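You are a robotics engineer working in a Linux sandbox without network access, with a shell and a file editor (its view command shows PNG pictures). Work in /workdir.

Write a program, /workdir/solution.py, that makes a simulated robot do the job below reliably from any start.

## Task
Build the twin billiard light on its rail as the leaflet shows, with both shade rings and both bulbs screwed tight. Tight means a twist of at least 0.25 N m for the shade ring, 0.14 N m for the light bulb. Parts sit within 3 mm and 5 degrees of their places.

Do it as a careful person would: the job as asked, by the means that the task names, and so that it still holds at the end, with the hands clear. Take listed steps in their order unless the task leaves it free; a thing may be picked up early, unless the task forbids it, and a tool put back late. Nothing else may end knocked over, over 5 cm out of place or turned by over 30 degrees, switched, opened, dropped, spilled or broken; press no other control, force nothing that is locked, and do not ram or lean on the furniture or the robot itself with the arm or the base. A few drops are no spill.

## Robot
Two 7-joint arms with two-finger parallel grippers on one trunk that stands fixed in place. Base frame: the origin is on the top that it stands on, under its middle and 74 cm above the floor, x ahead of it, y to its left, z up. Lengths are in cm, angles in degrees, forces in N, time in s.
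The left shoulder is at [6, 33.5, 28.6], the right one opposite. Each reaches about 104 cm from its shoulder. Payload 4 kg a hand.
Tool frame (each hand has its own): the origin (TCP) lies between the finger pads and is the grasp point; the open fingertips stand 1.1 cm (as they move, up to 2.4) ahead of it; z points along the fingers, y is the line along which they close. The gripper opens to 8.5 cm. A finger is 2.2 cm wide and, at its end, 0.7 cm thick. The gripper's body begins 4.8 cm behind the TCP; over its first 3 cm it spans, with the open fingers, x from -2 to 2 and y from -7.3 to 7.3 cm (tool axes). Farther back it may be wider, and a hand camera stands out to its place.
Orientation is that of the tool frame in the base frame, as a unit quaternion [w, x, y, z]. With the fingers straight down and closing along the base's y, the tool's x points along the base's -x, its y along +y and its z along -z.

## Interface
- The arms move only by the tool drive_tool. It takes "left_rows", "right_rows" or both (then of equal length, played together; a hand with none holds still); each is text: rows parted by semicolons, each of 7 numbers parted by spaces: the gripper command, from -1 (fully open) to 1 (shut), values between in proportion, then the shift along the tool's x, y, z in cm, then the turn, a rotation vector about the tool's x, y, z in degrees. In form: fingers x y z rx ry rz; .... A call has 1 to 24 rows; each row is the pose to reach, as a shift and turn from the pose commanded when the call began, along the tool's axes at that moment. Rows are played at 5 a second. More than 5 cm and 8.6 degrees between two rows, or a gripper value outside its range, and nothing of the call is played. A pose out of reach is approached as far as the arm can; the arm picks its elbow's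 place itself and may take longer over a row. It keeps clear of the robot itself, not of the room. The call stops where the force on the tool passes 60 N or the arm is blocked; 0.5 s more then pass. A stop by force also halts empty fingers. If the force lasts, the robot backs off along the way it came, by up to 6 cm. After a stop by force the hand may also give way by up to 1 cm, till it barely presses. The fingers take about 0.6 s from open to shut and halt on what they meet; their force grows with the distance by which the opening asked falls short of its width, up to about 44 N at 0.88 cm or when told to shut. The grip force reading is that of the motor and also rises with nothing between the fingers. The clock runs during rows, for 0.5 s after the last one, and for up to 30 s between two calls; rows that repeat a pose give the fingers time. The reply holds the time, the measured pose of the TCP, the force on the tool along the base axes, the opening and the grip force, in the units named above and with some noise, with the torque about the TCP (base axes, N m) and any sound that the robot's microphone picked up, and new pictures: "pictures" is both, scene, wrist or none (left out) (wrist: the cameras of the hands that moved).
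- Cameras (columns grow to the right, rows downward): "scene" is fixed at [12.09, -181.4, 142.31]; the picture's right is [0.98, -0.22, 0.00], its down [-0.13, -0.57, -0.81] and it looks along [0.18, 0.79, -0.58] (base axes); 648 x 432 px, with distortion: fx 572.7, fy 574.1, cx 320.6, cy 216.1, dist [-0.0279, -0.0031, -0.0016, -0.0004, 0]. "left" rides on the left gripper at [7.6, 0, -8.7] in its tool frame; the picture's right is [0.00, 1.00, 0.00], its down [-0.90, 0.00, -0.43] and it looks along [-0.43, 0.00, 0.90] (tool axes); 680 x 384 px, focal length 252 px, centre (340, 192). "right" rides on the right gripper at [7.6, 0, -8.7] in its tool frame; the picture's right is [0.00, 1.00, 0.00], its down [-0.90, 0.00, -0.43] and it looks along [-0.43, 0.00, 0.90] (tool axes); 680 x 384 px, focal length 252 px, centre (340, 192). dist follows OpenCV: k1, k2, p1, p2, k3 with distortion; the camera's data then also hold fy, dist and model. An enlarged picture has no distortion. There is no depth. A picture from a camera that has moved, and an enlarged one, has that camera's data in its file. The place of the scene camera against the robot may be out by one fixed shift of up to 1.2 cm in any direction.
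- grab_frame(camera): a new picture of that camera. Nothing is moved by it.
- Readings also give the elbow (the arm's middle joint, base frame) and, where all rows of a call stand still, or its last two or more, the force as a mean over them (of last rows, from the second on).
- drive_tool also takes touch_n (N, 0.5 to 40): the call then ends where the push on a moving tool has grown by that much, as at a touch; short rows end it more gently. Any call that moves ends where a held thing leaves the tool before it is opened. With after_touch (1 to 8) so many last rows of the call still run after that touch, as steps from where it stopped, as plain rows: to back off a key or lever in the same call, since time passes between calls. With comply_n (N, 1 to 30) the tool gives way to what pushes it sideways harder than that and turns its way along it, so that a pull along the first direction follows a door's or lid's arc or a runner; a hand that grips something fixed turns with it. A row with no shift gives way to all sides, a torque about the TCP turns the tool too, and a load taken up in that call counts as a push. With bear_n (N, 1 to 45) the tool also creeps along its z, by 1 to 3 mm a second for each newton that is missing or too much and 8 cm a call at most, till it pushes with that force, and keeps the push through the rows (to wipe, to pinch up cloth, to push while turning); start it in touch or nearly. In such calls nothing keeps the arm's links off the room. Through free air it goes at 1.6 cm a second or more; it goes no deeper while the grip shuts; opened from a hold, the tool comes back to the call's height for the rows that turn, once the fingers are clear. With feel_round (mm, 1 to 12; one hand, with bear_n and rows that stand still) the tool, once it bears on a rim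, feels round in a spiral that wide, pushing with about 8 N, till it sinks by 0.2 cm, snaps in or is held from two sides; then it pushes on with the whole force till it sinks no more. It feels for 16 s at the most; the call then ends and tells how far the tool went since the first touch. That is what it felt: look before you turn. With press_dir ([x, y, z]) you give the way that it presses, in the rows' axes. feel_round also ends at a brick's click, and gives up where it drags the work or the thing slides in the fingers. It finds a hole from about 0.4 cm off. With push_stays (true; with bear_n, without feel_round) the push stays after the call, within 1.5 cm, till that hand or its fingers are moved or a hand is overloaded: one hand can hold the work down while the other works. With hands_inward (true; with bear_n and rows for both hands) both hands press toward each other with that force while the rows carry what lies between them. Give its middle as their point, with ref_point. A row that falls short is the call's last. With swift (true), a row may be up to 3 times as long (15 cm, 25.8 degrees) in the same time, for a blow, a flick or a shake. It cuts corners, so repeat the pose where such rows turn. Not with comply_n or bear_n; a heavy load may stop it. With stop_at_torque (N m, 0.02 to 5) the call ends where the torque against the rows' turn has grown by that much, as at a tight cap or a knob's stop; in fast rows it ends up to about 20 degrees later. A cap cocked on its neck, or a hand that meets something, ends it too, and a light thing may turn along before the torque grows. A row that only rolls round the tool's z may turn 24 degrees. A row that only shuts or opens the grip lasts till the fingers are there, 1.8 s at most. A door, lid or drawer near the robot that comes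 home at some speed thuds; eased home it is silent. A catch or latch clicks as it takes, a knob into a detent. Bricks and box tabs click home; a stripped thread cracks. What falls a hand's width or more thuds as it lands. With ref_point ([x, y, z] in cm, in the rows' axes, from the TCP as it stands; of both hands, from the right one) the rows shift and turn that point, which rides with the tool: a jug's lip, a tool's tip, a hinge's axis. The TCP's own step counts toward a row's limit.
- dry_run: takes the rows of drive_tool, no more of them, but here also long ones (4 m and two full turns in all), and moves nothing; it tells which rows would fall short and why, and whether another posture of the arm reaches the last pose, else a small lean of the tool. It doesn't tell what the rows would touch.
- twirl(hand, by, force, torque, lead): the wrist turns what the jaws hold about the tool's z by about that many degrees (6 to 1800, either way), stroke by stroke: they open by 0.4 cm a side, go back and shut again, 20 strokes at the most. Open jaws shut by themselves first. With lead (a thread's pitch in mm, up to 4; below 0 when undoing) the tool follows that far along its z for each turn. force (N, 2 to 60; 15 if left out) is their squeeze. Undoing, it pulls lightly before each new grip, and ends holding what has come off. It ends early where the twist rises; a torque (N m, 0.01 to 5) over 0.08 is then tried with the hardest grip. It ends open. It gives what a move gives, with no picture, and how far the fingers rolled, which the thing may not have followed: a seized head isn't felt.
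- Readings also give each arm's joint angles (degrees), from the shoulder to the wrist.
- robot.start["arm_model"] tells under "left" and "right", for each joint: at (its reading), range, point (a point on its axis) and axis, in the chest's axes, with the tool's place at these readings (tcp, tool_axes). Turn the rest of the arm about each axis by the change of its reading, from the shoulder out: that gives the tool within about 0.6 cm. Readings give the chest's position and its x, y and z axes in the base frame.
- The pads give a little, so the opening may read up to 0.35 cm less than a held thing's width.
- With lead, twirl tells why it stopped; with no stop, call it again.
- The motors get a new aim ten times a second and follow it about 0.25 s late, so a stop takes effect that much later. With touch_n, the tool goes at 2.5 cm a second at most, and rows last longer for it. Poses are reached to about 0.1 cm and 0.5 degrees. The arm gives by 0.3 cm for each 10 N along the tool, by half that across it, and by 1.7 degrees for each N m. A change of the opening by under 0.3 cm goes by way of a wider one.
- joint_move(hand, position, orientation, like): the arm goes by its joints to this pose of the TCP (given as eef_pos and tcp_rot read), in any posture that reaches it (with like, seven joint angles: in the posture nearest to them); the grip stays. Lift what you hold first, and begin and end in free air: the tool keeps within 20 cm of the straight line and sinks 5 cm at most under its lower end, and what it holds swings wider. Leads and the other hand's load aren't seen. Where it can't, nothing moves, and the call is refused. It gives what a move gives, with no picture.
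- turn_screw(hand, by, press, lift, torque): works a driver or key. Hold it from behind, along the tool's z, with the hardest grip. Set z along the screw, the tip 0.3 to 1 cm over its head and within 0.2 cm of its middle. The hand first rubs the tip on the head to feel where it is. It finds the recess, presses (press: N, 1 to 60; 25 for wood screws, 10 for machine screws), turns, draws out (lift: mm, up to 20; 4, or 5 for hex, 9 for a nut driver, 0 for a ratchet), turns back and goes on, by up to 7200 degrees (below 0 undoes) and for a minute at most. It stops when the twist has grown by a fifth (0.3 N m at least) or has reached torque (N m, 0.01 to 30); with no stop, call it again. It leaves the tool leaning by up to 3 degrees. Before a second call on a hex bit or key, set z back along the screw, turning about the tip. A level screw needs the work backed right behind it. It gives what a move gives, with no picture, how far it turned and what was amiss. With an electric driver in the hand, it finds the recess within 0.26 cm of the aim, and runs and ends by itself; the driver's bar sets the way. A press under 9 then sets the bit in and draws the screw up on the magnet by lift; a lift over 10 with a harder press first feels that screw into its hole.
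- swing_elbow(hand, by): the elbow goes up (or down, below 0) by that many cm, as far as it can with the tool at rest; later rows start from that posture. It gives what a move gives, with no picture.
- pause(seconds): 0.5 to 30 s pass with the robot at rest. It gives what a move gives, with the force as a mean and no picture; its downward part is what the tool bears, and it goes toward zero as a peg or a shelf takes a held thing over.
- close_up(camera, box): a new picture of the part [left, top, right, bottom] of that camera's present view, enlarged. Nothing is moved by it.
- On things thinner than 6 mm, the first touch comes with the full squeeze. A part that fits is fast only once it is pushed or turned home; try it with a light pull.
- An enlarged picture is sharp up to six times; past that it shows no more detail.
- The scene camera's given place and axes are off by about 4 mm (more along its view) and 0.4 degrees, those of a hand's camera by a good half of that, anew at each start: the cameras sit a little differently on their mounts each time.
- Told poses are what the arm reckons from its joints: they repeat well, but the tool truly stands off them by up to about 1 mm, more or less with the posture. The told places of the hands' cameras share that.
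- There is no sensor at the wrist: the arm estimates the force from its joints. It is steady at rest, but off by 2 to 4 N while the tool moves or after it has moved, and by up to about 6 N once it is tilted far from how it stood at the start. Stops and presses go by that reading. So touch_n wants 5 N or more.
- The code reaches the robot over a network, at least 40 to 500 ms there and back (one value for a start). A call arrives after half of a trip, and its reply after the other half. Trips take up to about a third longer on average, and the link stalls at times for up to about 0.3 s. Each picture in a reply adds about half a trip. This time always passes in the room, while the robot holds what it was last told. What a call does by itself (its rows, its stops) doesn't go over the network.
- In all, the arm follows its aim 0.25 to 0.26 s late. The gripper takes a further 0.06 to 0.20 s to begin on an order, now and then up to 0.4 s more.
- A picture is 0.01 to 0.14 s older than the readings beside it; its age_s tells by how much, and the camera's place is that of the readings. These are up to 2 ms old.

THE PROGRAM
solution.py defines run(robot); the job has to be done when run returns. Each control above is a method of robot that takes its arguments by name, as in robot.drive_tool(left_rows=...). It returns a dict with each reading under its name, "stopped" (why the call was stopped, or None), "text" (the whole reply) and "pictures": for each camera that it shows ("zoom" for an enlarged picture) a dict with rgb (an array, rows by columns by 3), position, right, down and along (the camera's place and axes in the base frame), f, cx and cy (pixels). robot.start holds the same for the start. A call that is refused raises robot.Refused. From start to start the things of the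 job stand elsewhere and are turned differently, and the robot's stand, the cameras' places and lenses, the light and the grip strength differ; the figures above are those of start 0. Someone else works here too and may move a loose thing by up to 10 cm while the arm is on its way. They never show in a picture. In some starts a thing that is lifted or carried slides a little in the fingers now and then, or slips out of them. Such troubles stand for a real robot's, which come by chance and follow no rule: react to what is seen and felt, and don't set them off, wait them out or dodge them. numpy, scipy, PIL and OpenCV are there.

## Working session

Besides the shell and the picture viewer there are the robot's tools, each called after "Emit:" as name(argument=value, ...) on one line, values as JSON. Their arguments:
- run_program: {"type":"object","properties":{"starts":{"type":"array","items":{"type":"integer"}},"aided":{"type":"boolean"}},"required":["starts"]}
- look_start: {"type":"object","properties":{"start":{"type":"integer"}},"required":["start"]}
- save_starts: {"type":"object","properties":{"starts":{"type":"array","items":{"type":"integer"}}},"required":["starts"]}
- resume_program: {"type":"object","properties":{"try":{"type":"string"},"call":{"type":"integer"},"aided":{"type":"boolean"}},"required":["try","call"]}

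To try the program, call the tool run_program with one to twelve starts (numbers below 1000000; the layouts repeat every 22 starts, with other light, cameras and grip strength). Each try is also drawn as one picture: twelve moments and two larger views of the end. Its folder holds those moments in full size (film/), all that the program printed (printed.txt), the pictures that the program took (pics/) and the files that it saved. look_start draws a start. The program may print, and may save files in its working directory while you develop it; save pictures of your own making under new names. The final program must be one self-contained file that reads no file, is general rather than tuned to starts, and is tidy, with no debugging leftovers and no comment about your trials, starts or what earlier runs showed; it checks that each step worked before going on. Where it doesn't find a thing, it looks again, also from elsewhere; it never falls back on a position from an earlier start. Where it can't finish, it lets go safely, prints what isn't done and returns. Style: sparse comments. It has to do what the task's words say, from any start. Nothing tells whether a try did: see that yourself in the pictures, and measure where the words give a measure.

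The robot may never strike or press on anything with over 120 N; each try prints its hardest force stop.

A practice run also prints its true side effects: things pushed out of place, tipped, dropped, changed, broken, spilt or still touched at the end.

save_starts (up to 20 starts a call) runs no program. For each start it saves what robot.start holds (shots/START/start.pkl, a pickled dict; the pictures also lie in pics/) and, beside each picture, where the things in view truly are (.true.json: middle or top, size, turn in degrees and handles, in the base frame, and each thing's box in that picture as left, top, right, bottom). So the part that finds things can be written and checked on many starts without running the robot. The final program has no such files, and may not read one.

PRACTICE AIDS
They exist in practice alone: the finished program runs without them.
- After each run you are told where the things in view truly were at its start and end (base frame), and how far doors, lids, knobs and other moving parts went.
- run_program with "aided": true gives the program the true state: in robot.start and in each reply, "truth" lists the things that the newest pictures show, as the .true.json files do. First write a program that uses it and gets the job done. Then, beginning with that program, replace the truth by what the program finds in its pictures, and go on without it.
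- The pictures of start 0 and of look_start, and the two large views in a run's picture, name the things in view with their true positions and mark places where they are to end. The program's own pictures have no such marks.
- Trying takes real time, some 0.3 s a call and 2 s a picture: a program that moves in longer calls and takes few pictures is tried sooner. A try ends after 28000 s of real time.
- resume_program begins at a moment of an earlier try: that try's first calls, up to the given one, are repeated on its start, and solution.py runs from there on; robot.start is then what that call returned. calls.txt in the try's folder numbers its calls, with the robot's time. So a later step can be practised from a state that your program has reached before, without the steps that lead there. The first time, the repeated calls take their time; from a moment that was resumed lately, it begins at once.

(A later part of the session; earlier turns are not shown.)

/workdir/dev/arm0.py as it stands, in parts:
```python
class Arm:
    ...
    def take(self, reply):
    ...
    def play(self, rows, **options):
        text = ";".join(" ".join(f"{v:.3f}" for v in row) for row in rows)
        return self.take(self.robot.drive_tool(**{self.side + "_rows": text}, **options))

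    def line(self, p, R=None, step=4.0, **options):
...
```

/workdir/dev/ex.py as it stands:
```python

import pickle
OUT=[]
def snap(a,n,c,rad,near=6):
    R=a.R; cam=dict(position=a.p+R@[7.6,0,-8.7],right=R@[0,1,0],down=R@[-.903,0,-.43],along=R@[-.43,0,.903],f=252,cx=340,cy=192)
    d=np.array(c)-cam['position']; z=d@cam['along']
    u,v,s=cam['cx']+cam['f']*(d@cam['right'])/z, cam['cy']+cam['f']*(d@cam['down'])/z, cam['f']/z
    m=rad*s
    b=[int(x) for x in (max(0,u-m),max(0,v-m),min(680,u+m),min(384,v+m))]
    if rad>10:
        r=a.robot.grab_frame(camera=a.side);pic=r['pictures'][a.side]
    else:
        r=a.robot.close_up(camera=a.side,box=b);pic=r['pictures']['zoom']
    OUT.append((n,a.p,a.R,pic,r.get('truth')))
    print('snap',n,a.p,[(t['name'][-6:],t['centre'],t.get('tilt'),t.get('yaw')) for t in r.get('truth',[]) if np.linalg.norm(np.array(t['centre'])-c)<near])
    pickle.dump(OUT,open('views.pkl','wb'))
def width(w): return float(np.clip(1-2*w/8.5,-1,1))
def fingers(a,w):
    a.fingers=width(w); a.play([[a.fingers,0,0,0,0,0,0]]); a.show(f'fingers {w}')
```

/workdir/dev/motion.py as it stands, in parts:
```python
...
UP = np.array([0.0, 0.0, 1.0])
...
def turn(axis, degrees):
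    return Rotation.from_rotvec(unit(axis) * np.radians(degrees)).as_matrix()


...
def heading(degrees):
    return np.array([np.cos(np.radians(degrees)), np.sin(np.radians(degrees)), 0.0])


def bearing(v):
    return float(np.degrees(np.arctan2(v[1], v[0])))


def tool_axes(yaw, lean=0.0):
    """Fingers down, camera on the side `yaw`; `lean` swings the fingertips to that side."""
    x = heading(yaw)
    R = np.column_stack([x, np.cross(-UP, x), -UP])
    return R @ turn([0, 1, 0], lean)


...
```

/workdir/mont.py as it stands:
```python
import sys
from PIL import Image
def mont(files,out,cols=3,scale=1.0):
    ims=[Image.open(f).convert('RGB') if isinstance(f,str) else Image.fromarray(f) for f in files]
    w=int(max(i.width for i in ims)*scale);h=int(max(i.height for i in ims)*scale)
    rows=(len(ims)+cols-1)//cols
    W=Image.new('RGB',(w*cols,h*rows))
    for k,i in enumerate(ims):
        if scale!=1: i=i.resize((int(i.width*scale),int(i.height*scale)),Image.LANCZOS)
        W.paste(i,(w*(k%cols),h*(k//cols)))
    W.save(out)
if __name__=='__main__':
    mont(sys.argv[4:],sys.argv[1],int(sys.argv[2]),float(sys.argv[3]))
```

Emit:
resume_program(try="runs/006_start3", call=38, aided=true)

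```text
start 3: the program ran to its end; ended at 167 s after 81 calls; force stops 0; side effects: none; picture: runs/010_start3/film.png
truly, at the start (base frame, cm): ribbed lamp collar middle [49.1, -17.3, 3.6], turned 135.0 degrees; shade gasket middle [42.8, -23.7, 4.4], turned 135.0 degrees; lamp shade middle [21.6, -20.2, 4.7], turned 135.0 degrees; brass washer middle [36.4, -30.1, 4.3], turned 135.0 degrees; ribbed lamp collar middle [68.2, 1.8, 3.6], turned 135.0 degrees; shade gasket middle [74.6, 8.1, 4.4], turned 135.0 degrees; lamp shade middle [71.1, 29.3, 4.7], turned 135.0 degrees; brass washer middle [81.0, 14.5, 4.3], turned 135.0 degrees; shade ring middle [30.1, -36.4, 2.4], turned 135.0 degrees; light bulb middle [55.9, -10.6, 6.0], turned 135.0 degrees; shade ring middle [87.3, 20.9, 2.4], turned 135.0 degrees; light bulb middle [61.5, -5.0, 6.0], turned 135.0 degrees; light rail middle [46.7, 4.2, 6.2], turned 45.0 degrees; billiard light leaflet middle [34.3, 32.9, 13.3], turned 43.0 degrees; lamp work board middle [50.6, 0.4, 2.3], turned 45.0 degrees; teal t-shirt middle [43.8, 67.7, 3.5], its own corners (two of the hem, then the upper outer ends) [[46.4, 73.7, 0.1], [46.1, 66.8, 0.1], [35.6, 61.0, 0.1], [39.4, 68.8, 0.1]], the middle of its top edge [41.2, 68.1, 7.7], 17% lying open
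truly, at the end (base frame, cm): ribbed lamp collar middle [37.9, -4.6, 6.6], turned 134.0 degrees; shade gasket middle [47.1, -27.6, 1.6], turned 133.0 degrees; lamp shade middle [21.6, -20.2, 4.7], turned 135.0 degrees; brass washer middle [36.4, -30.1, 4.3], turned 135.0 degrees; ribbed lamp collar middle [68.2, 1.8, 3.6], turned 135.0 degrees; shade gasket middle [74.6, 8.1, 4.4], turned 135.0 degrees; lamp shade middle [71.1, 29.3, 4.7], turned 135.0 degrees; brass washer middle [81.0, 14.5, 4.3], turned 135.0 degrees; shade ring middle [30.1, -36.4, 2.4], turned 135.0 degrees; light bulb middle [55.9, -10.6, 6.0], turned 135.0 degrees; shade ring middle [87.3, 20.9, 2.4], turned 135.0 degrees; light bulb middle [61.5, -5.0, 6.0], turned 135.0 degrees; light rail middle [46.7, 4.2, 6.2], turned 45.0 degrees; lamp work board middle [50.6, 0.4, 2.3], turned 45.0 degrees; billiard light leaflet middle [34.3, 32.9, 13.3], turned 43.0 degrees
grip 5.68 5.76 1.7  tilt 1 ahead 0.15 |up 5.73 0.7  tilt 0 ahead 0.49 |tight 5.73 0.3  tilt 0 ahead 0.55 |sw 5.73 0.4  tilt 2 ahead 0.71 |sw 5.73 0.5  tilt 3 ahead 0.87 |sw 5.73 0.6  tilt 4 ahead 1.11 |rel 6.11 0.0  tilt 0 ahead 1.5 |[ 42.8 -23.8   4.4]
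grip 5.35 5.76 0.8  tilt 1 ahead 0.1 |up 5.73 0.5  tilt 1 ahead 0.33 |tight 5.25 0.6  tilt 1 ahead 1.07 |sw 5.41 0.1  tilt 36 ahead 4.56 |sw 5.41 0.1  tilt 36 ahead 4.6 |sw 5.41 0.0  tilt 36 ahead 4.54 |rel 6.11 0.1  tilt 36 ahead 7.48 |[ 46.6 -27.1   1.9]
grip 5.0 5.73 0.0  tilt 9 ahead 2.59 |up 5.73 0.0  tilt 34 ahead 4.71 |tight 4.99 0.1  tilt 34 ahead 4.68 |sw 4.99 0.1  tilt 34 ahead 4.73 |sw 4.99 0.0  tilt 34 ahead 4.71 |sw 4.99 0.0  tilt 34 ahead 4.72 |rel 6.11 0.1  tilt 34 ahead 7.68 |[ 46.7 -27.2   1.8]
grip 4.6 5.73 0.1  tilt 11 ahead 2.68 |up 5.73 0.0  tilt 32 ahead 4.91 |tight 4.61 0.0  tilt 32 ahead 4.87 |sw 4.61 0.1  tilt 32 ahead 4.86 |sw 4.61 0.0  tilt 32 ahead 4.78 |sw 4.61 0.1  tilt 32 ahead 4.76 |rel 6.11 0.0  tilt 32 ahead 7.95 |[ 46.8 -27.3   1.7]
grip -5.3 5.73 0.0  tilt 9 ahead 2.59 |up+ 5.31 0.1  tilt 31 ahead 4.79 |sw 5.31 0.0  tilt 31 ahead 4.75 |sw 5.31 0.0  tilt 31 ahead 4.76 |sw 5.31 0.1  tilt 31 ahead 4.78 |rel 6.11 0.1  tilt 31 ahead 7.9 |[ 46.9 -27.4   1.7]
grip -5.0 5.73 0.1  tilt 9 ahead 2.57 |up+ 4.99 0.1  tilt 30 ahead 4.82 |sw 4.99 0.1  tilt 30 ahead 4.86 |sw 4.99 0.1  tilt 30 ahead 4.79 |sw 4.99 0.2  tilt 30 ahead 4.84 |rel 6.11 0.1  tilt 30 ahead 7.9 |[ 46.9 -27.4   1.7]
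grip -4.6 5.73 0.1  tilt 11 ahead 2.79 |up+ 4.61 0.2  tilt 30 ahead 4.94 |sw 4.61 0.0  tilt 30 ahead 4.97 |sw 4.61 0.1  tilt 30 ahead 4.95 |sw 4.61 0.2  tilt 30 ahead 4.99 |rel 6.11 0.0  tilt 30 ahead 8.16 |[ 47.  -27.5   1.6]
grip 5.2 5.73 0.1  tilt 9 ahead 2.69 |up 5.73 0.1  tilt 30 ahead 4.96 |tight 5.2 0.0  tilt 30 ahead 4.92 |up 5.2 0.1  tilt 30 ahead 12.46 |over 5.2 0.0  tilt 30 ahead 11.52 |over 5.2 0.1  tilt 30 ahead 21.01 |[ 47.1 -27.6   1.6]
snap gover [37.78 -4.65 22.61] []
 open 6.0 0.0  tilt 30 ahead 20.98
 open 6.0 0.0  tilt 30 ahead 20.98
snap gdone [37.92 -4.56 15.69] [('collar', [37.9, -4.6, 6.6], 0, 134.0)]
```

```bash
cd /workdir
cat > dev/e4.py <<'E'

def run(robot):
    a=Arm(robot,'right')
    R=tool_axes(45)
    c=(42.8,-23.68)
    S=np.array([37.86,-4.6,10.7])
    a.fingers=width(6.6)
    a.line(np.array([*c,16]),R)
    def st(tag,name='gask'):
        r=a.reply
        t=[(t['centre'],t['tilt']) for t in r.get('truth',[]) if name in t['name'] and t['centre'][0]<50]
        print(tag,a.p,a.force,a.gap,r['right_finger_force'],(r['stopped'] or '')[28:50],t)
        return np.array(t[0][0]) if t else None
    p=np.array([*c,4.4]);a.line(p+0.5*UP,R);a.line(p,R,step=1,pictures='wrist')
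    a.fingers=width(5.68);a.play([[a.fingers,0,0,0,0,0,0]]);st('grip')
    a.play([[a.fingers,0,0,-3,0,0,0]]);st('up')
    a.line(p+heading(135)*8+3*UP,R,step=2);a.line(p+heading(135)*8-.3*UP,R,step=2);st('low')
    a.fingers=width(6.6);a.play([[a.fingers,0,0,0,0,0,0]]);g=st('open')
    a.line(a.p+3*UP,R)
    a.fingers=width(2.2)
    p=g+R[:,1]*2.35;p[2]=5
    a.line(p,R);st('pre');snap(a,'pre',g,4.5)
    a.line(p-1.5*UP,R,step=0.1,touch_n=8);st('touch')
    a.play([[a.fingers,0,0,0,0,0,0]]*2);st('rest')
    a.play([[a.fingers,0,0,-0.25,0,0,0]]*2);st('back')
    a.fingers=1;a.play([[a.fingers,0,0,0,0,0,0]]);st('pinch')
    a.line(a.p+3*UP,R,step=1);st('up');a.line(a.p+8*UP,R,step=2);g=st('up');d=a.p-g+.25*UP
    a.line(S+d+UP,R,step=2);a.line(S+d+.4*UP,R);st('over');snap(a,'gover',S,4.5)
    a.line(S+d-.1*UP,R,step=.15);st('on')
    a.fingers=width(1.8);a.play([[a.fingers,0,0,0,0,0,0]]);st('open')
    a.line(S+UP*6,R);snap(a,'gdone',S,4.5)
    C=np.array([21.6,-20.2,1.7]);n=heading(-10)
    a.line(C+[3,0,18],tool_axes(30))
    R=tool_axes(80);R=turn(np.cross(UP,n),37)@R
    g=n*9.0+UP*4.75
    a.fingers=width(3)
    a.line(C+g-R[:,2]*6+UP*3,R);a.line(C+g-R[:,2]*4,R)
    a.line(C+g,R,step=1,pictures='wrist');st('at','p shade')
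    a.fingers=1;a.play([[a.fingers,0,0,0,0,0,0]]);st('pinch','p shade')
    a.line(C+g+UP*11,R,step=2);c=st('lift','p shade');g=a.p-c+3*UP
    a.line(S+g+UP*2,R,step=2);a.line(S+g+UP*.7,R);st('over','p shade');snap(a,'over',S,12);snap(a,'over',S,4)
    a.line(np.array([*S[:2],8.5])+g,R,step=0.25,touch_n=8);st('down','p shade')
    a.fingers=width(3);a.play([[a.fingers,0,0,0,0,0,0]]);st('open','p shade')
    a.line(a.p-5*R[:,2],R,step=1.5);R=tool_axes(45)
    a.line(S+UP*10,R);a.fingers=width(7);a.line(S+UP*5,R);snap(a,'sdone',S,4.5)
    c=(36.4,-30.07)
    a.line(S+UP*9,R);a.line(np.array([*c,19]),R);a.line(np.array([*c,7]),R);a.line(np.array([*c,5.7]),R,step=1,pictures='wrist')
    a.fingers=1;a.play([[a.fingers,0,0,0,0,0,0]]);st('pinch','wash')
    a.line(np.array([*c,19]),R,step=2);c=st('lift','wash');d=a.p-c+.15*UP
    a.line(S+UP*8,R);a.line(S+d+UP,R);a.line(S+d+.4*UP,R);st('over','wash');snap(a,'wover',S,4.5)
    a.line(S+d-1.6*UP,R,step=.15,touch_n=10);st('on','wash')
    a.fingers=width(6.6);a.play([[a.fingers,0,0,0,0,0,0]]);st('open','wash')
    a.line(S+UP*5,R);snap(a,'wdone',S,4.5)
    c=(30.07,-36.42)
    a.line(S+UP*9,R);a.line(np.array([*c,19]),R);a.line(np.array([*c,7]),R);a.line(np.array([*c,4.1]),R,step=1,pictures='wrist');print(a.q)
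    a.fingers=1;a.play([[a.fingers,0,0,0,0,0,0]]);st('pinch','ring')
    a.line(np.array([*c,19]),R,step=2);c=st('lift','ring');d=a.p-c+.7*UP
    a.line(S+UP*8,R);a.line(S+d+UP,R);a.line(S+d+.4*UP,R);st('over','ring');snap(a,'rover',S,4.5)
    a.line(S+d-1.2*UP,R,step=.1,touch_n=8);st('on','ring');snap(a,'ron',S,4.5)
E
cat dev/motion.py dev/arm0.py dev/ex.py dev/e4.py > solution.py
```

```text
(no output)
```

Emit:
resume_program(try="runs/006_start3", call=38, aided=true)

```text
start 3: the program ran to its end; ended at 144 s after 66 calls; force stops 0; side effects: light ring a is still touched; picture: runs/011_start3/film.png
truly, at the start (base frame, cm): ribbed lamp collar middle [49.1, -17.3, 3.6], turned 135.0 degrees; shade gasket middle [42.8, -23.7, 4.4], turned 135.0 degrees; lamp shade middle [21.6, -20.2, 4.7], turned 135.0 degrees; brass washer middle [36.4, -30.1, 4.3], turned 135.0 degrees; ribbed lamp collar middle [68.2, 1.8, 3.6], turned 135.0 degrees; shade gasket middle [74.6, 8.1, 4.4], turned 135.0 degrees; lamp shade middle [71.1, 29.3, 4.7], turned 135.0 degrees; brass washer middle [81.0, 14.5, 4.3], turned 135.0 degrees; shade ring middle [30.1, -36.4, 2.4], turned 135.0 degrees; light bulb middle [55.9, -10.6, 6.0], turned 135.0 degrees; shade ring middle [87.3, 20.9, 2.4], turned 135.0 degrees; light bulb middle [61.5, -5.0, 6.0], turned 135.0 degrees; light rail middle [46.7, 4.2, 6.2], turned 45.0 degrees; billiard light leaflet middle [34.3, 32.9, 13.3], turned 43.0 degrees; lamp work board middle [50.6, 0.4, 2.3], turned 45.0 degrees; teal t-shirt middle [43.8, 67.7, 3.5], its own corners (two of the hem, then the upper outer ends) [[46.4, 73.7, 0.1], [46.1, 66.8, 0.1], [35.6, 61.0, 0.1], [39.4, 68.8, 0.1]], the middle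 of its top edge [41.2, 68.1, 7.7], 17% lying open
truly, at the end (base frame, cm): ribbed lamp collar middle [37.9, -4.6, 6.6], turned 134.0 degrees; shade gasket middle [37.8, -4.6, 8.8], turned 133.0 degrees; lamp shade middle [37.8, -4.7, 12.0], turned 136.0 degrees; brass washer middle [37.8, -4.7, 9.4], turned 136.0 degrees; ribbed lamp collar middle [68.2, 1.8, 3.6], turned 135.0 degrees; shade gasket middle [74.6, 8.1, 4.4], turned 135.0 degrees; lamp shade middle [71.1, 29.3, 4.7], turned 135.0 degrees; brass washer middle [81.0, 14.5, 4.3], turned 135.0 degrees; shade ring middle [37.8, -4.6, 11.2], turned 135.0 degrees; light bulb middle [55.9, -10.6, 6.0], turned 135.0 degrees; shade ring middle [87.3, 20.9, 2.4], turned 135.0 degrees; light bulb middle [61.5, -5.0, 6.0], turned 135.0 degrees; light rail middle [46.7, 4.2, 6.2], turned 45.0 degrees; lamp work board middle [50.6, 0.4, 2.3], turned 45.0 degrees; billiard light leaflet middle [34.3, 32.9, 13.3], turned 43.0 degrees
] 0.29 30.8  [([21.7, -20.3, 4.8], 1)]
lift [ 30.46 -21.91  17.35] [-1.  -0.7 -2.5] 0.24 30.6  [([21.7, -20.3, 15.4], 1)]
over [46.63 -6.21 16.35] [-1.1  0.9  0. ] 0.24 31.9  [([37.8, -4.7, 14.4], 1)]
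snap over [46.63 -6.21 16.35] [('collar', [37.9, -4.6, 6.6], 0, 134.0), ('gasket', [37.8, -4.6, 8.8], 0, 133.0), (' shade', [37.8, -4.7, 14.4], 1, 136.0)]
snap over [46.63 -6.21 16.35] [('collar', [37.9, -4.6, 6.6], 0, 134.0), ('gasket', [37.8, -4.6, 8.8], 0, 133.0), (' shade', [37.8, -4.7, 14.4], 1, 136.0)]
down [46.66 -6.2  13.81] [0.2 0.2 5.5] 0.29 31.1  [([37.8, -4.7, 12.1], 1)]
open [46.65 -6.2  13.81] [-1.9 -0.1  1.8] 3.01 0.0  [([37.8, -4.7, 12.0], 0)]
snap sdone [37.78 -4.69 15.69] [('collar', [37.9, -4.6, 6.6], 0, 134.0), ('gasket', [37.8, -4.6, 8.8], 0, 133.0), (' shade', [37.8, -4.7, 12.0], 0, 136.0)]
pinch [ 36.43 -30.04   5.79] [ 0.5 -0.8  0.3] 5.79 35.6  [([36.4, -30.1, 4.3], 1)]
lift [ 36.31 -30.09  19.  ] [ 0.3 -1.2 -2.3] 5.79 35.8  [([36.3, -30.1, 17.5], 2)]
over [37.86 -4.46 12.79] [-0.7 -0.5 -0.5] 5.79 36.0  [([37.8, -4.5, 11.3], 1)]
snap wover [37.86 -4.46 12.79] [('collar', [37.9, -4.6, 6.6], 0, 134.0), ('gasket', [37.8, -4.6, 8.8], 0, 133.0), (' shade', [37.8, -4.7, 12.0], 0, 136.0), ('washer', [37.8, -4.5, 11.3], 1, 135.0)]
on [37.91 -4.6  11.21] [-0.5 -1.   1.4] 5.79 35.5 d): the force on the t [([37.8, -4.7, 9.7], 1)]
open [37.9  -4.59 11.2 ] [-0.5 -0.7  1. ] 6.69 0.1  [([37.8, -4.6, 9.4], 0)]
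snap wdone [37.82 -4.61 15.64] [('collar', [37.9, -4.6, 6.6], 0, 134.0), ('gasket', [37.8, -4.6, 8.8], 0, 133.0), (' shade', [37.8, -4.7, 12.0], 0, 136.0), ('washer', [37.8, -4.6, 9.4], 0, 136.0)]
[ -1.8  26.9   7.9 143.7 -18.   10.2  71.6]
pinch [ 30.04 -36.45   4.11] [-0.4 -0.6  1.6] 5.41 35.8  [([30.1, -36.4, 2.4], 0)]
lift [ 30.08 -36.37  19.04] [ 0.2 -0.7 -1.1] 5.41 35.2  [([30.1, -36.3, 17.3], 1)]
over [37.77 -4.71 13.55] [ 0.  -0.8  0.8] 5.41 35.7  [([37.8, -4.7, 11.8], 1)]
snap rover [37.77 -4.71 13.55] [('collar', [37.9, -4.6, 6.6], 0, 134.0), ('gasket', [37.8, -4.6, 8.8], 0, 133.0), (' shade', [37.8, -4.7, 12.0], 0, 136.0), ('washer', [37.8, -4.6, 9.4], 0, 136.0), ('e ring', [37.8, -4.7, 11.8], 1, 135.0)]
on [37.79 -4.63 12.92] [-0.5 -0.6  1.9] 5.41 36.0 d): the force on the t [([37.8, -4.6, 11.2], 0)]
snap ron [37.79 -4.63 12.92] [('collar', [37.9, -4.6, 6.6], 0, 134.0), ('gasket', [37.8, -4.6, 8.8], 0, 133.0), (' shade', [37.8, -4.7, 12.0], 0, 136.0), ('washer', [37.8, -4.7, 9.4], 0, 136.0), ('e ring', [37.8, -4.6, 11.2], 0, 135.0)]
```

```bash
cd /workdir; head -17 runs/011_start3/printed.txt | cut -c1-150; tail -2 runs/011_start3/calls.txt; python3 -c "
import pickle
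from mont import mont
v=pickle.load(open('runs/011_start3/views.pkl','rb'))
print([x[0] for x in v])
mont([v[i][3]['rgb'] for i in (0,1,2,4,5,6,7,8,9)],'pics/m.png',3,0.8)
"
```

```text
grip [ 42.82 -23.64   4.45] [-0.8 -0.4  1.3] 5.76 1.8  [([42.8, -23.7, 4.4], 2)]
up [ 42.75 -23.63   7.47] [-0.2 -0.8 -1. ] 5.73 0.9  [([42.7, -23.7, 7.1], 3)]
low [ 37.21 -17.99   4.09] [-1.1 -1.3  0.9] 5.73 0.7  [([37.2, -18.0, 3.7], 4)]
open [ 37.21 -18.     4.09] [-1.1 -0.8  1.5] 6.59 0.1  [([37.1, -18.0, 2.0], 0)]
pre [ 38.72 -19.67   4.98] [-0.4  0.6  0.5] 2.21 0.0  [([37.1, -18.0, 2.0], 0)]
snap pre [ 38.72 -19.67   4.98] [('gasket', [37.1, -18.0, 2.0], 0, 135.0)]
touch [ 38.8  -19.67   4.12] [-0.6 -1.1  2.2] 2.21 0.1 d): the force on the t [([37.1, -18.0, 2.0], 0)]
rest [ 38.82 -19.67   4.12] [-1.  -1.3  1.8] 2.21 0.0  [([37.1, -18.0, 2.0], 0)]
back [ 38.83 -19.66   4.33] [ 0.  -1.2 -0.6] 2.21 0.0  [([37.1, -18.0, 2.0], 0)]
pinch [ 38.83 -19.67   4.32] [-0.3 -1.5 -0.8] 1.12 35.6  [([37.2, -18.0, 2.0], 0)]
up [ 38.83 -19.66   7.34] [-0.9 -0.2 -2.4] 1.12 35.5  [([37.2, -18.0, 5.0], 0)]
up [ 38.74 -19.68  15.37] [-0.5  0.8 -1.1] 1.12 36.0  [([37.1, -18.0, 13.0], 1)]
over [39.48 -6.26 13.75] [ 0.1 -1.2  0.4] 1.12 35.6  [([37.8, -4.6, 11.4], 0)]
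snap gover [39.48 -6.26 13.75] [('collar', [37.9, -4.6, 6.6], 0, 134.0), ('gasket', [37.8, -4.6, 11.4], 0, 135.0)]
on [39.55 -6.29 13.25] [-0.9  0.   1.3] 1.12 36.0  [([37.9, -4.6, 10.9], 0)]
open [39.54 -6.29 13.25] [-1.   0.1  1. ] 1.79 0.2  [([37.8, -4.6, 8.8], 0)]
snap gdone [37.82 -4.68 16.69] [('collar', [37.9, -4.6, 6.6], 0, 134.0), ('gasket', [37.8, -4.6, 8.8], 0, 133.0)]
103 143.9 s drive_tool
104 143.9 s close_up
['pre', 'gover', 'gdone', 'over', 'over', 'sdone', 'wover', 'wdone', 'rover', 'ron']
```

View /workdir/pics/m.png

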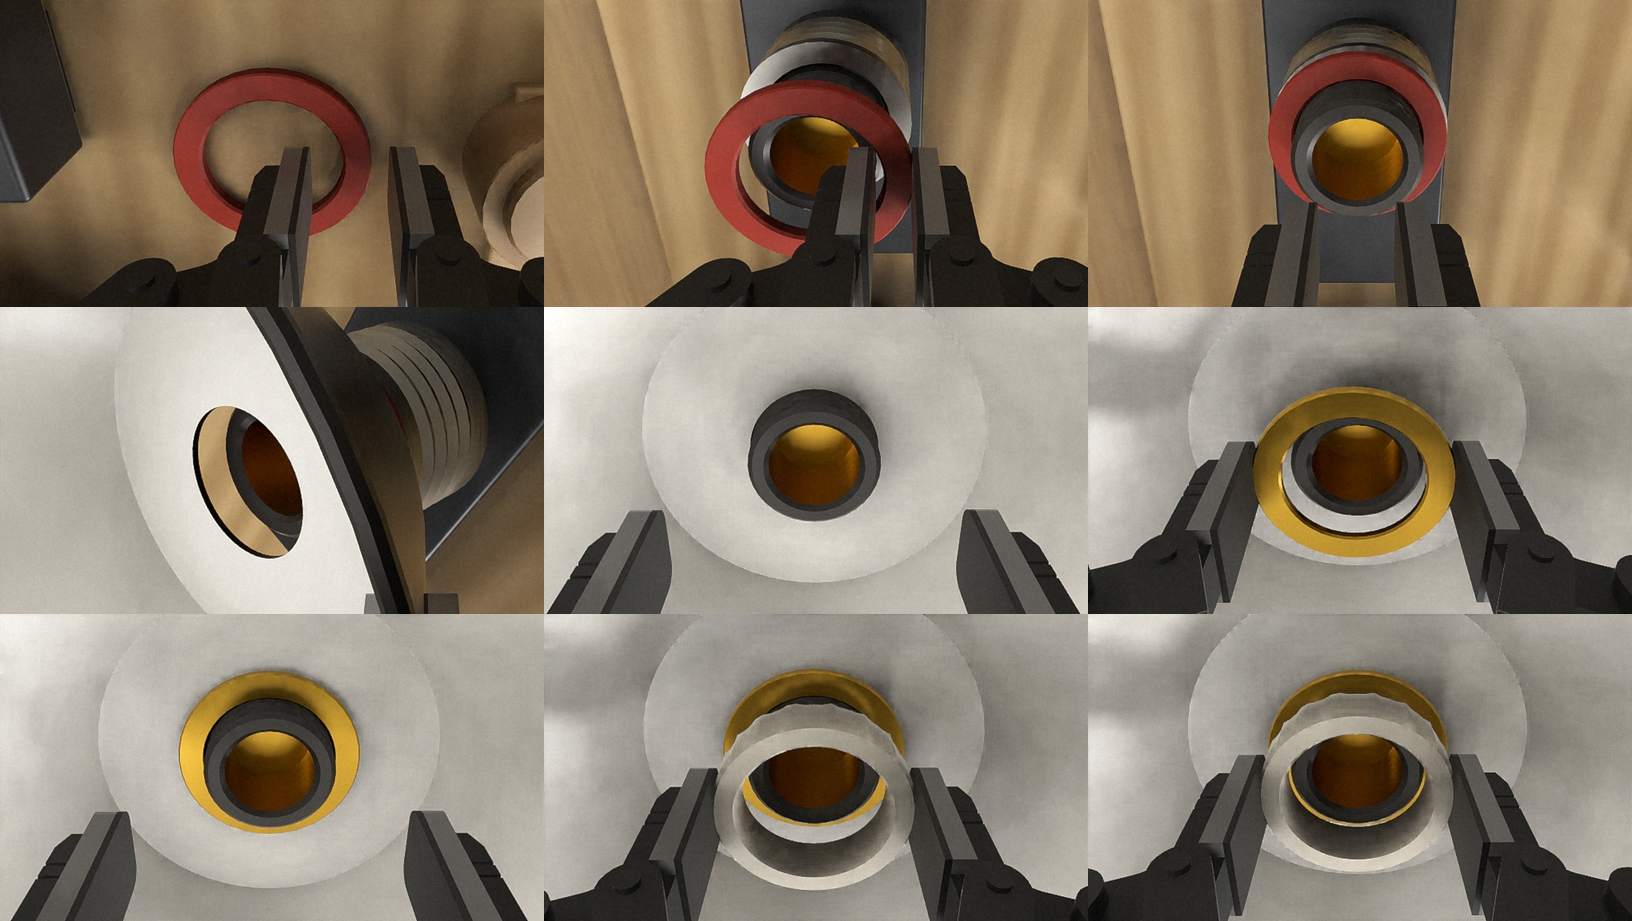

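```bash
cd /workdir
cat > dev/e5.py <<'E'

def run(robot):
    a=Arm(robot,'right')
    S=np.array([37.84,-4.62,10.7])
    def st(tag,name):
        r=a.reply
        t=[(t['centre'],t['tilt'],t['yaw']) for t in r.get('truth',[]) if name in t['name'] and t['centre'][0]<58]
        print(tag,r['clock'],a.p,round(bearing(a.R[:,0])),a.force,a.moment,a.gap,(r['stopped'] or ''),t)
        return np.array(t[0][0]) if t else None
    def tw(name,**k):
        r=a.take(robot.twirl(hand='right',**k));st('tw',name)
        print('   ',[l for l in r['text'].split('\n') if not l.startswith(('left','right_','chest','clock'))])
        return r
    robot.grab_frame(camera='right')
    tw('ring',by=360,lead=2.5,torque=0.35)
    tw('ring',by=360,lead=2.5,torque=0.35)
    tw('ring',by=1800,lead=2.5,torque=0.35)
    tw('ring',by=360,lead=2.5,torque=0.35)
    a.fingers=width(6.6)
    a.line(S+UP*5);snap(a,'rdone',S,4.5,0)
    R=tool_axes(45);c=(55.9,-10.6)
    a.line(S+UP*9,R);a.line(np.array([*c,19]),R);a.line(np.array([*c,13]),R);a.line(np.array([*c,8]),R,step=1,pictures='wrist')
    a.fingers=width(4.0);a.play([[a.fingers,0,0,0,0,0,0]]);st('pinch','bulb')
    a.line(np.array([*c,12]),R,step=1)
    a.line(np.array([*c,23]),R,step=2);c=st('lift','bulb');d=a.p-c+3.9*UP;snap(a,'bheld',a.p+R[:,2]*2,5.5,0)
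    a.line(S+UP*12,R);a.line(S+d+UP*1.5-R[:,0]*3.5,R);snap(a,'bside',a.p+R@[2,0,2],6,0);a.line(S+d+UP,R);a.line(S+d+.4*UP,R);st('over','bulb');snap(a,'bover',a.p+R[:,2]*2,5.5,0)
    a.line(S+d-2.5*UP,R,step=.1,touch_n=8);st('on','bulb')
    tw('bulb',by=180,lead=3.6,torque=0.2)
    tw('bulb',by=360,lead=3.6,torque=0.2)
    tw('bulb',by=1080,lead=3.6,torque=0.2)
    a.fingers=width(6.6)
    a.line(S+UP*10);snap(a,'bdone',S+3*UP,4.5,0)
E
cat dev/motion.py dev/arm0.py dev/ex.py dev/e5.py > solution.py
```

```text
(no output)
```

Emit:
resume_program(try="runs/011_start3", call=103, aided=true)

```text
start 3: the program ran to its end; ended at 401 s after 27 calls; force stops 0; side effects: none; picture: runs/012_start3/film.png
truly, at the start (base frame, cm): ribbed lamp collar middle [49.1, -17.3, 3.6], turned 135.0 degrees; shade gasket middle [42.8, -23.7, 4.4], turned 135.0 degrees; lamp shade middle [21.6, -20.2, 4.7], turned 135.0 degrees; brass washer middle [36.4, -30.1, 4.3], turned 135.0 degrees; ribbed lamp collar middle [68.2, 1.8, 3.6], turned 135.0 degrees; shade gasket middle [74.6, 8.1, 4.4], turned 135.0 degrees; lamp shade middle [71.1, 29.3, 4.7], turned 135.0 degrees; brass washer middle [81.0, 14.5, 4.3], turned 135.0 degrees; shade ring middle [30.1, -36.4, 2.4], turned 135.0 degrees; light bulb middle [55.9, -10.6, 6.0], turned 135.0 degrees; shade ring middle [87.3, 20.9, 2.4], turned 135.0 degrees; light bulb middle [61.5, -5.0, 6.0], turned 135.0 degrees; light rail middle [46.7, 4.2, 6.2], turned 45.0 degrees; billiard light leaflet middle [34.3, 32.9, 13.3], turned 43.0 degrees; lamp work board middle [50.6, 0.4, 2.3], turned 45.0 degrees; teal t-shirt middle [43.8, 67.7, 3.5], its own corners (two of the hem, then the upper outer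 ends) [[46.4, 73.7, 0.1], [46.1, 66.8, 0.1], [35.6, 61.0, 0.1], [39.4, 68.8, 0.1]], the middle of its top edge [41.2, 68.1, 7.7], 17% lying open
truly, at the end (base frame, cm): ribbed lamp collar middle [37.9, -4.6, 6.6], turned 134.0 degrees; shade gasket middle [37.8, -4.7, 8.7], turned 133.0 degrees; lamp shade middle [37.8, -4.7, 12.0], turned 136.0 degrees; brass washer middle [37.8, -4.7, 9.3], turned 136.0 degrees; ribbed lamp collar middle [68.2, 1.8, 3.6], turned 135.0 degrees; shade gasket middle [74.6, 8.1, 4.4], turned 135.0 degrees; lamp shade middle [71.1, 29.3, 4.7], turned 135.0 degrees; brass washer middle [81.0, 14.5, 4.3], turned 135.0 degrees; shade ring middle [37.8, -4.6, 10.2], turned 126.0 degrees; light bulb middle [37.8, -4.6, 12.2], turned 140.0 degrees; shade ring middle [87.3, 20.9, 2.4], turned 135.0 degrees; light bulb middle [61.5, -5.0, 6.0], turned 135.0 degrees; light rail middle [46.7, 4.2, 6.2], turned 45.0 degrees; lamp work board middle [50.6, 0.4, 2.3], turned 45.0 degrees; billiard light leaflet middle [34.3, 32.9, 13.3], turned 43.0 degrees
tw 166.5 [37.83 -4.57 12.66] -135 [-0.9 -0.5 -0.4] [ 0.   -0.21  0.13] 6.8  [([37.8, -4.6, 10.9], 0, 135.0)]
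    ['fingers rolled: 360.0', 'strokes: 3']
tw 198.3 [37.82 -4.61 12.41] -135 [-1.8  0.3  0.6] [-0.05 -0.37  0.23] 6.8  [([37.8, -4.6, 10.7], 0, 135.0)]
    ['fingers rolled: 360.0', 'strokes: 3']
tw 266.9 [37.82 -4.6  11.96] -85 [ 0.1 -0.6  0.4] [-0.09  0.15 -0.09] 6.72 the twist at the wrist rose to the torque asked for [([37.8, -4.6, 10.2], 0, 127.0)]
    ['fingers rolled: 721.0', 'strokes: 6', 'stopped: the twist at the wrist rose to the torque asked for']
tw 278.3 [37.82 -4.65 11.96] -85 [-0.3  0.1  0. ] [-0.12  0.07 -0.09] 6.72 the twist at the wrist rose to the torque asked for [([37.8, -4.6, 10.2], 0, 126.0)]
    ['fingers rolled: 0.0', 'strokes: 2', 'stopped: the twist at the wrist rose to the torque asked for']
snap rdone [37.88 -4.64 15.73] []
pinch 289.6 [ 55.88 -10.62   8.07] 45 [-0.1 -0.7  0.7] [-0.05  0.02  0.08] 4.45  [([55.9, -10.6, 6.0], 0, 135.0)]
lift 293.0 [ 55.88 -10.5   23.07] 45 [-0.4 -0.6 -1.3] [ 0.08 -0.01 -0.03] 4.45  [([55.9, -10.5, 21.0], 0, 135.0)]
snap bheld [ 55.88 -10.5   23.07] []
snap bside [35.41 -7.19 18.14] []
over 297.5 [37.88 -4.51 17.14] 45 [-0.1 -0.5 -1.2] [-0.07 -0.12  0.05] 4.45  [([37.9, -4.5, 15.1], 1, 135.0)]
snap bover [37.88 -4.51 17.14] []
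on 302.9 [37.81 -4.6  15.31] 45 [-0.1 -0.4  1.9] [-0.06  0.03  0.28] 4.45 stopped in row 23 (right hand): the force on the tool changed by as much as was asked; the commanded pose now lies on the row's line, as far along as the tool got [([37.8, -4.6, 13.2], 0, 135.0)]
tw 311.9 [37.86 -4.69 15.11] -135 [-0.7 -0.6  0.9] [ 0.05 -0.06  0.05] 6.43  [([37.8, -4.6, 13.1], 0, -45.0)]
    ['fingers rolled: 180.0', 'strokes: 2']
tw 344.6 [37.83 -4.6  14.81] -135 [-0.2 -1.2  1.3] [0.09 0.   0.09] 6.4  [([37.8, -4.6, 12.7], 0, -45.0)]
    ['fingers rolled: 360.0', 'strokes: 3']
tw 399.3 [37.84 -4.6  14.37] -71 [-0.2 -0.4  0.2] [ 0.02 -0.26  0.01] 6.4 the twist at the wrist rose to the torque asked for [([37.8, -4.6, 12.2], 0, 140.0)]
    ['fingers rolled: 516.0', 'strokes: 5', 'stopped: the twist at the wrist rose to the torque asked for']
snap bdone [37.87 -4.58 20.71] []
```

```bash
cd /workdir
python3 -c "
import pickle
from mont import mont
v=pickle.load(open('runs/012_start3/views.pkl','rb'))
mont([x[3]['rgb'] for x in v],'pics/m.png',3,0.8)
"; ls runs/012_start3/film; python3 -c "
from PIL import Image
i=Image.open('/workdir/runs/012_start3/film.png');print(i.size)"
```

```text
00_53s.png
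01_64s.png
02_76s.png
03_89s.png
04_100s.png
05_112s.png
06_125s.png
07_140s.png
08_198s.png
09_283s.png
10_345s.png
11_401s.png
(1280, 1000)
```

View /workdir/pics/m.png

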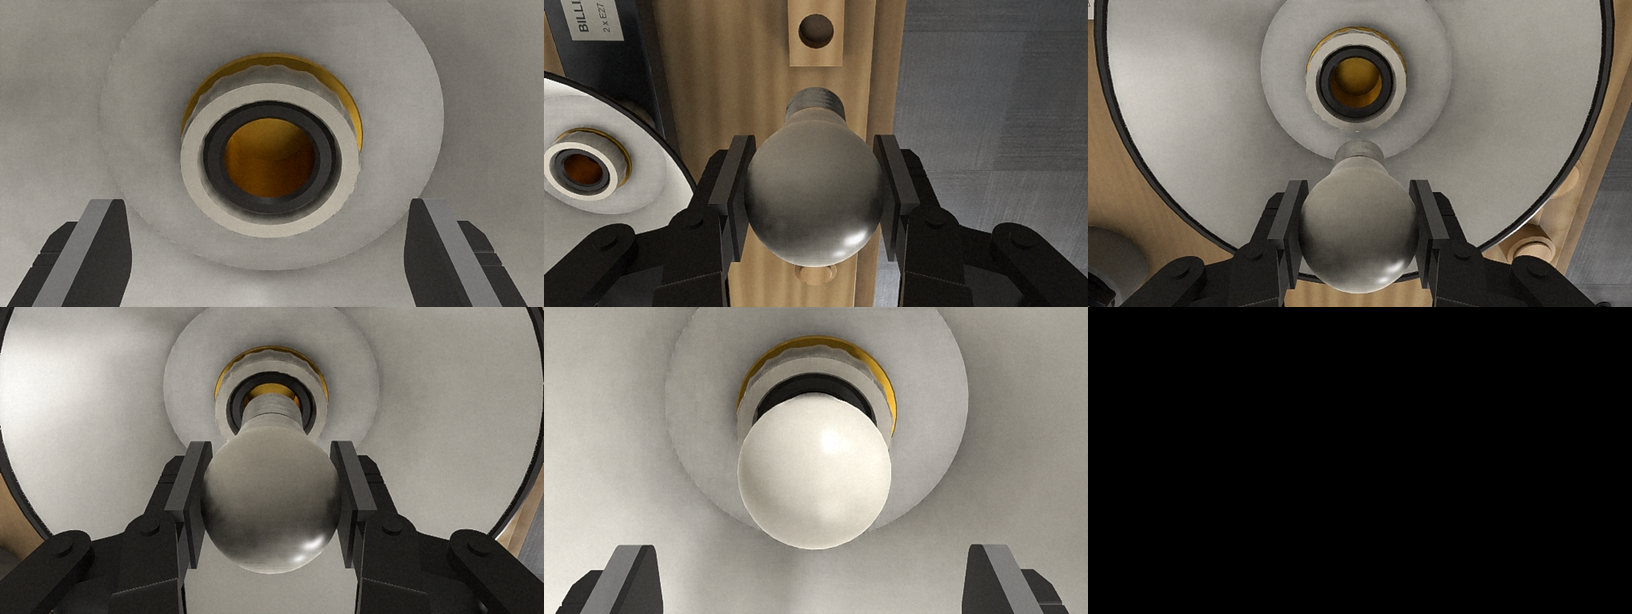

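View /workdir/runs/012_start3/film.png

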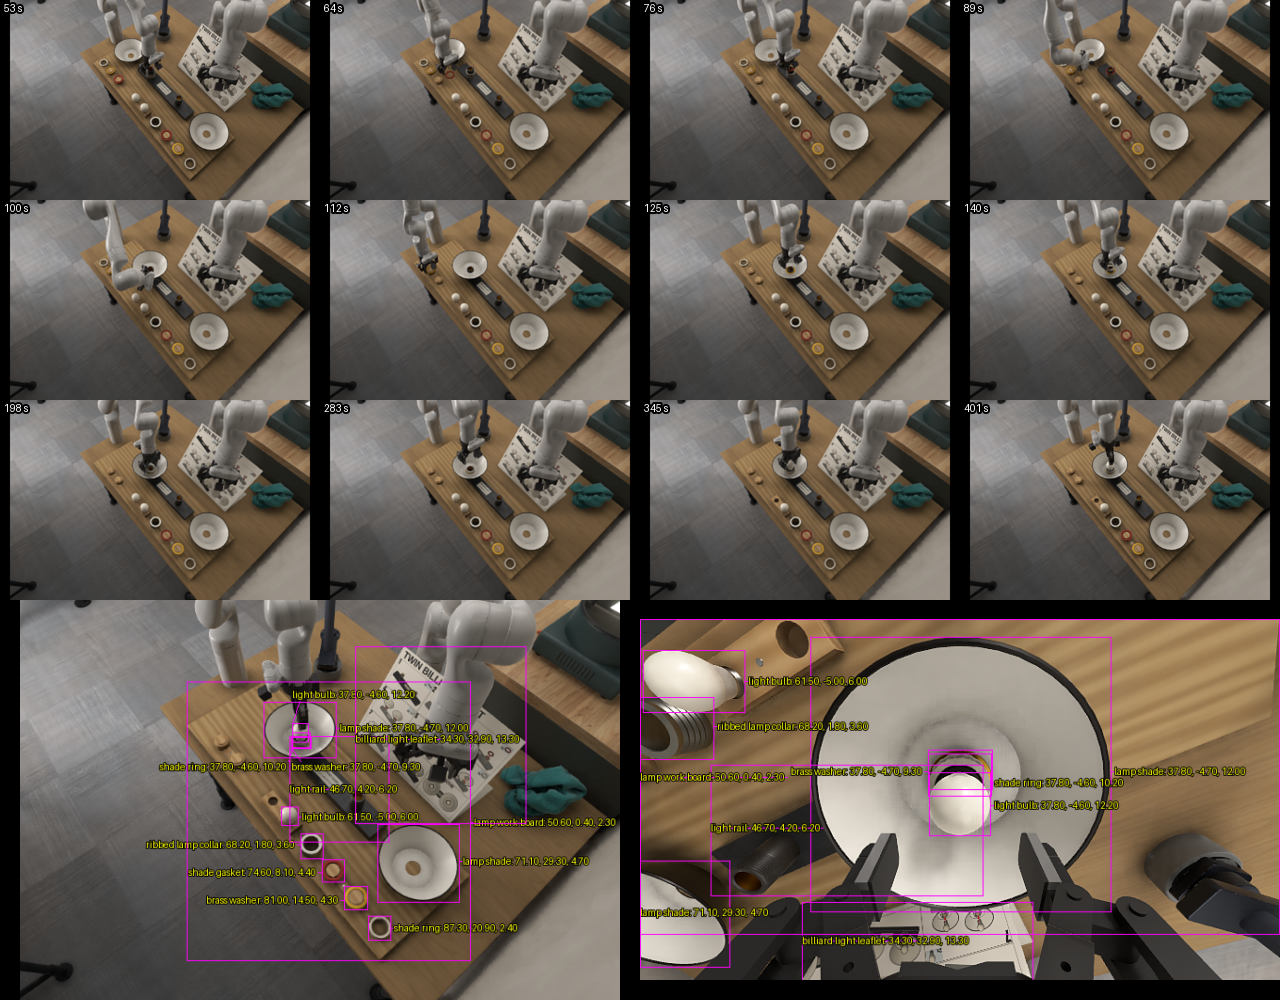

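```bash
cd /workdir && grep twirl runs/012_start3/calls.txt | tr '\n' '|'; cat > dev/e6.py <<'E'

def run(robot):
    a=Arm(robot,'right')
    name='ring' if a.p[2]<13 else 'bulb'
    robot.grab_frame(camera='right')
    for tq in ((0.25,0.35,0.45,0.55,0.7,0.85,1.0,1.25,1.5,2.0) if name=='ring' else (0.2,0.27,0.35,0.42,0.5,0.6,0.7,0.85,1.0,1.3)):
        r=a.take(robot.twirl(hand='right',by=60,lead=2.5,torque=tq))
        t=[(t['centre'],t['yaw']) for t in r.get('truth',[]) if (name in t['name'] or 'rail' in t['name']) and t['centre'][0]<58]
        print(tq,t,[l[:60] for l in r['text'].split('\n') if not l.startswith(('left','right_','chest','clock'))])
E
cat dev/motion.py dev/arm0.py dev/ex.py dev/e6.py > solution.py
```

```text
105 166.5 s twirl|106 198.3 s twirl|107 266.9 s twirl|108 278.3 s twirl|126 311.9 s twirl|127 344.6 s twirl|128 399.3 s twirl|
```

Emit:
resume_program(try="runs/012_start3", call=107, aided=true)

```text
start 3: the program ran to its end; ended at 386 s after 11 calls; force stops 0; side effects: none; picture: runs/013_start3/film.png
truly, at the start (base frame, cm): ribbed lamp collar middle [49.1, -17.3, 3.6], turned 135.0 degrees; shade gasket middle [42.8, -23.7, 4.4], turned 135.0 degrees; lamp shade middle [21.6, -20.2, 4.7], turned 135.0 degrees; brass washer middle [36.4, -30.1, 4.3], turned 135.0 degrees; ribbed lamp collar middle [68.2, 1.8, 3.6], turned 135.0 degrees; shade gasket middle [74.6, 8.1, 4.4], turned 135.0 degrees; lamp shade middle [71.1, 29.3, 4.7], turned 135.0 degrees; brass washer middle [81.0, 14.5, 4.3], turned 135.0 degrees; shade ring middle [30.1, -36.4, 2.4], turned 135.0 degrees; light bulb middle [55.9, -10.6, 6.0], turned 135.0 degrees; shade ring middle [87.3, 20.9, 2.4], turned 135.0 degrees;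 light bulb middle [61.5, -5.0, 6.0], turned 135.0 degrees; light rail middle [46.7, 4.2, 6.2], turned 45.0 degrees; billiard light leaflet middle [34.3, 32.9, 13.3], turned 43.0 degrees; lamp work board middle [50.6, 0.4, 2.3], turned 45.0 degrees; teal t-shirt middle [43.8, 67.7, 3.5], its own corners (two of the hem, then the upper outer ends) [[46.4, 73.7, 0.1], [46.1, 66.8, 0.1], [35.6, 61.0, 0.1], [39.4, 68.8, 0.1]], the middle of its top edge [41.2, 68.1, 7.7], 17% lying open
truly, at the end (base frame, cm): ribbed lamp collar middle [37.9, -4.6, 6.6], turned 134.0 degrees; lamp shade middle [37.8, -4.7, 12.0], turned 134.0 degrees; brass washer middle [37.8, -4.7, 9.3], turned 134.0 degrees; ribbed lamp collar middle [68.2, 1.8, 3.6], turned 135.0 degrees; shade gasket middle [74.6, 8.1, 4.4], turned 135.0 degrees; lamp shade middle [71.1, 29.3, 4.7], turned 135.0 degrees; brass washer middle [81.0, 14.5, 4.3], turned 135.0 degrees; shade ring middle [37.8, -4.6, 10.2], turned 111.0 degrees; light bulb middle [55.9, -10.6, 6.0], turned 135.0 degrees; shade ring middle [87.3, 20.9, 2.4], turned 135.0 degrees; light bulb middle [61.5, -5.0, 6.0], turned 135.0 degrees; light rail middle [46.7, 4.2, 6.2], turned 45.0 degrees; lamp work board middle [50.6, 0.4, 2.3], turned 45.0 degrees; billiard light leaflet middle [34.3, 32.9, 13.3], turned 43.0 degrees
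0.25 [([37.8, -4.6, 10.2], 125.0), ([46.7, 4.2, 6.2], 45.0)] ['fingers rolled: 1.0', 'strokes: 2', 'stopped: the twist at the wrist rose to the torque asked for']
0.35 [([37.8, -4.6, 10.2], 124.0), ([46.7, 4.2, 6.2], 45.0)] ['fingers rolled: 1.0', 'strokes: 2', 'stopped: the twist at the wrist rose to the torque asked for']
0.45 [([37.8, -4.6, 10.2], 120.0), ([46.7, 4.2, 6.2], 45.0)] ['fingers rolled: 1.0', 'strokes: 2', 'stopped: the twist at the wrist rose to the torque asked for']
0.55 [([37.8, -4.6, 10.2], 118.0), ([46.7, 4.2, 6.2], 45.0)] ['fingers rolled: 1.0', 'strokes: 2', 'stopped: the twist at the wrist rose to the torque asked for']
0.7 [([37.8, -4.6, 10.2], 116.0), ([46.7, 4.2, 6.2], 45.0)] ['fingers rolled: 1.0', 'strokes: 2', 'stopped: the twist at the wrist rose to the torque asked for']
0.85 [([37.8, -4.6, 10.2], 115.0), ([46.7, 4.2, 6.2], 45.0)] ['fingers rolled: 0.0', 'strokes: 2', 'stopped: the twist at the wrist rose to the torque asked for']
1.0 [([37.8, -4.6, 10.2], 114.0), ([46.7, 4.2, 6.2], 45.0)] ['fingers rolled: 29.0', 'strokes: 2', 'stopped: the twist at the wrist rose to the torque asked for']
1.25 [([37.8, -4.6, 10.2], 112.0), ([46.7, 4.2, 6.2], 45.0)] ['fingers rolled: 60.0', 'strokes: 1']
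1.5 [([37.8, -4.6, 10.2], 111.0), ([46.7, 4.2, 6.2], 45.0)] ['fingers rolled: 60.0', 'strokes: 1']
2.0 [([37.8, -4.6, 10.2], 111.0), ([46.7, 4.2, 6.2], 45.0)] ['fingers rolled: 60.0', 'strokes: 1']
```

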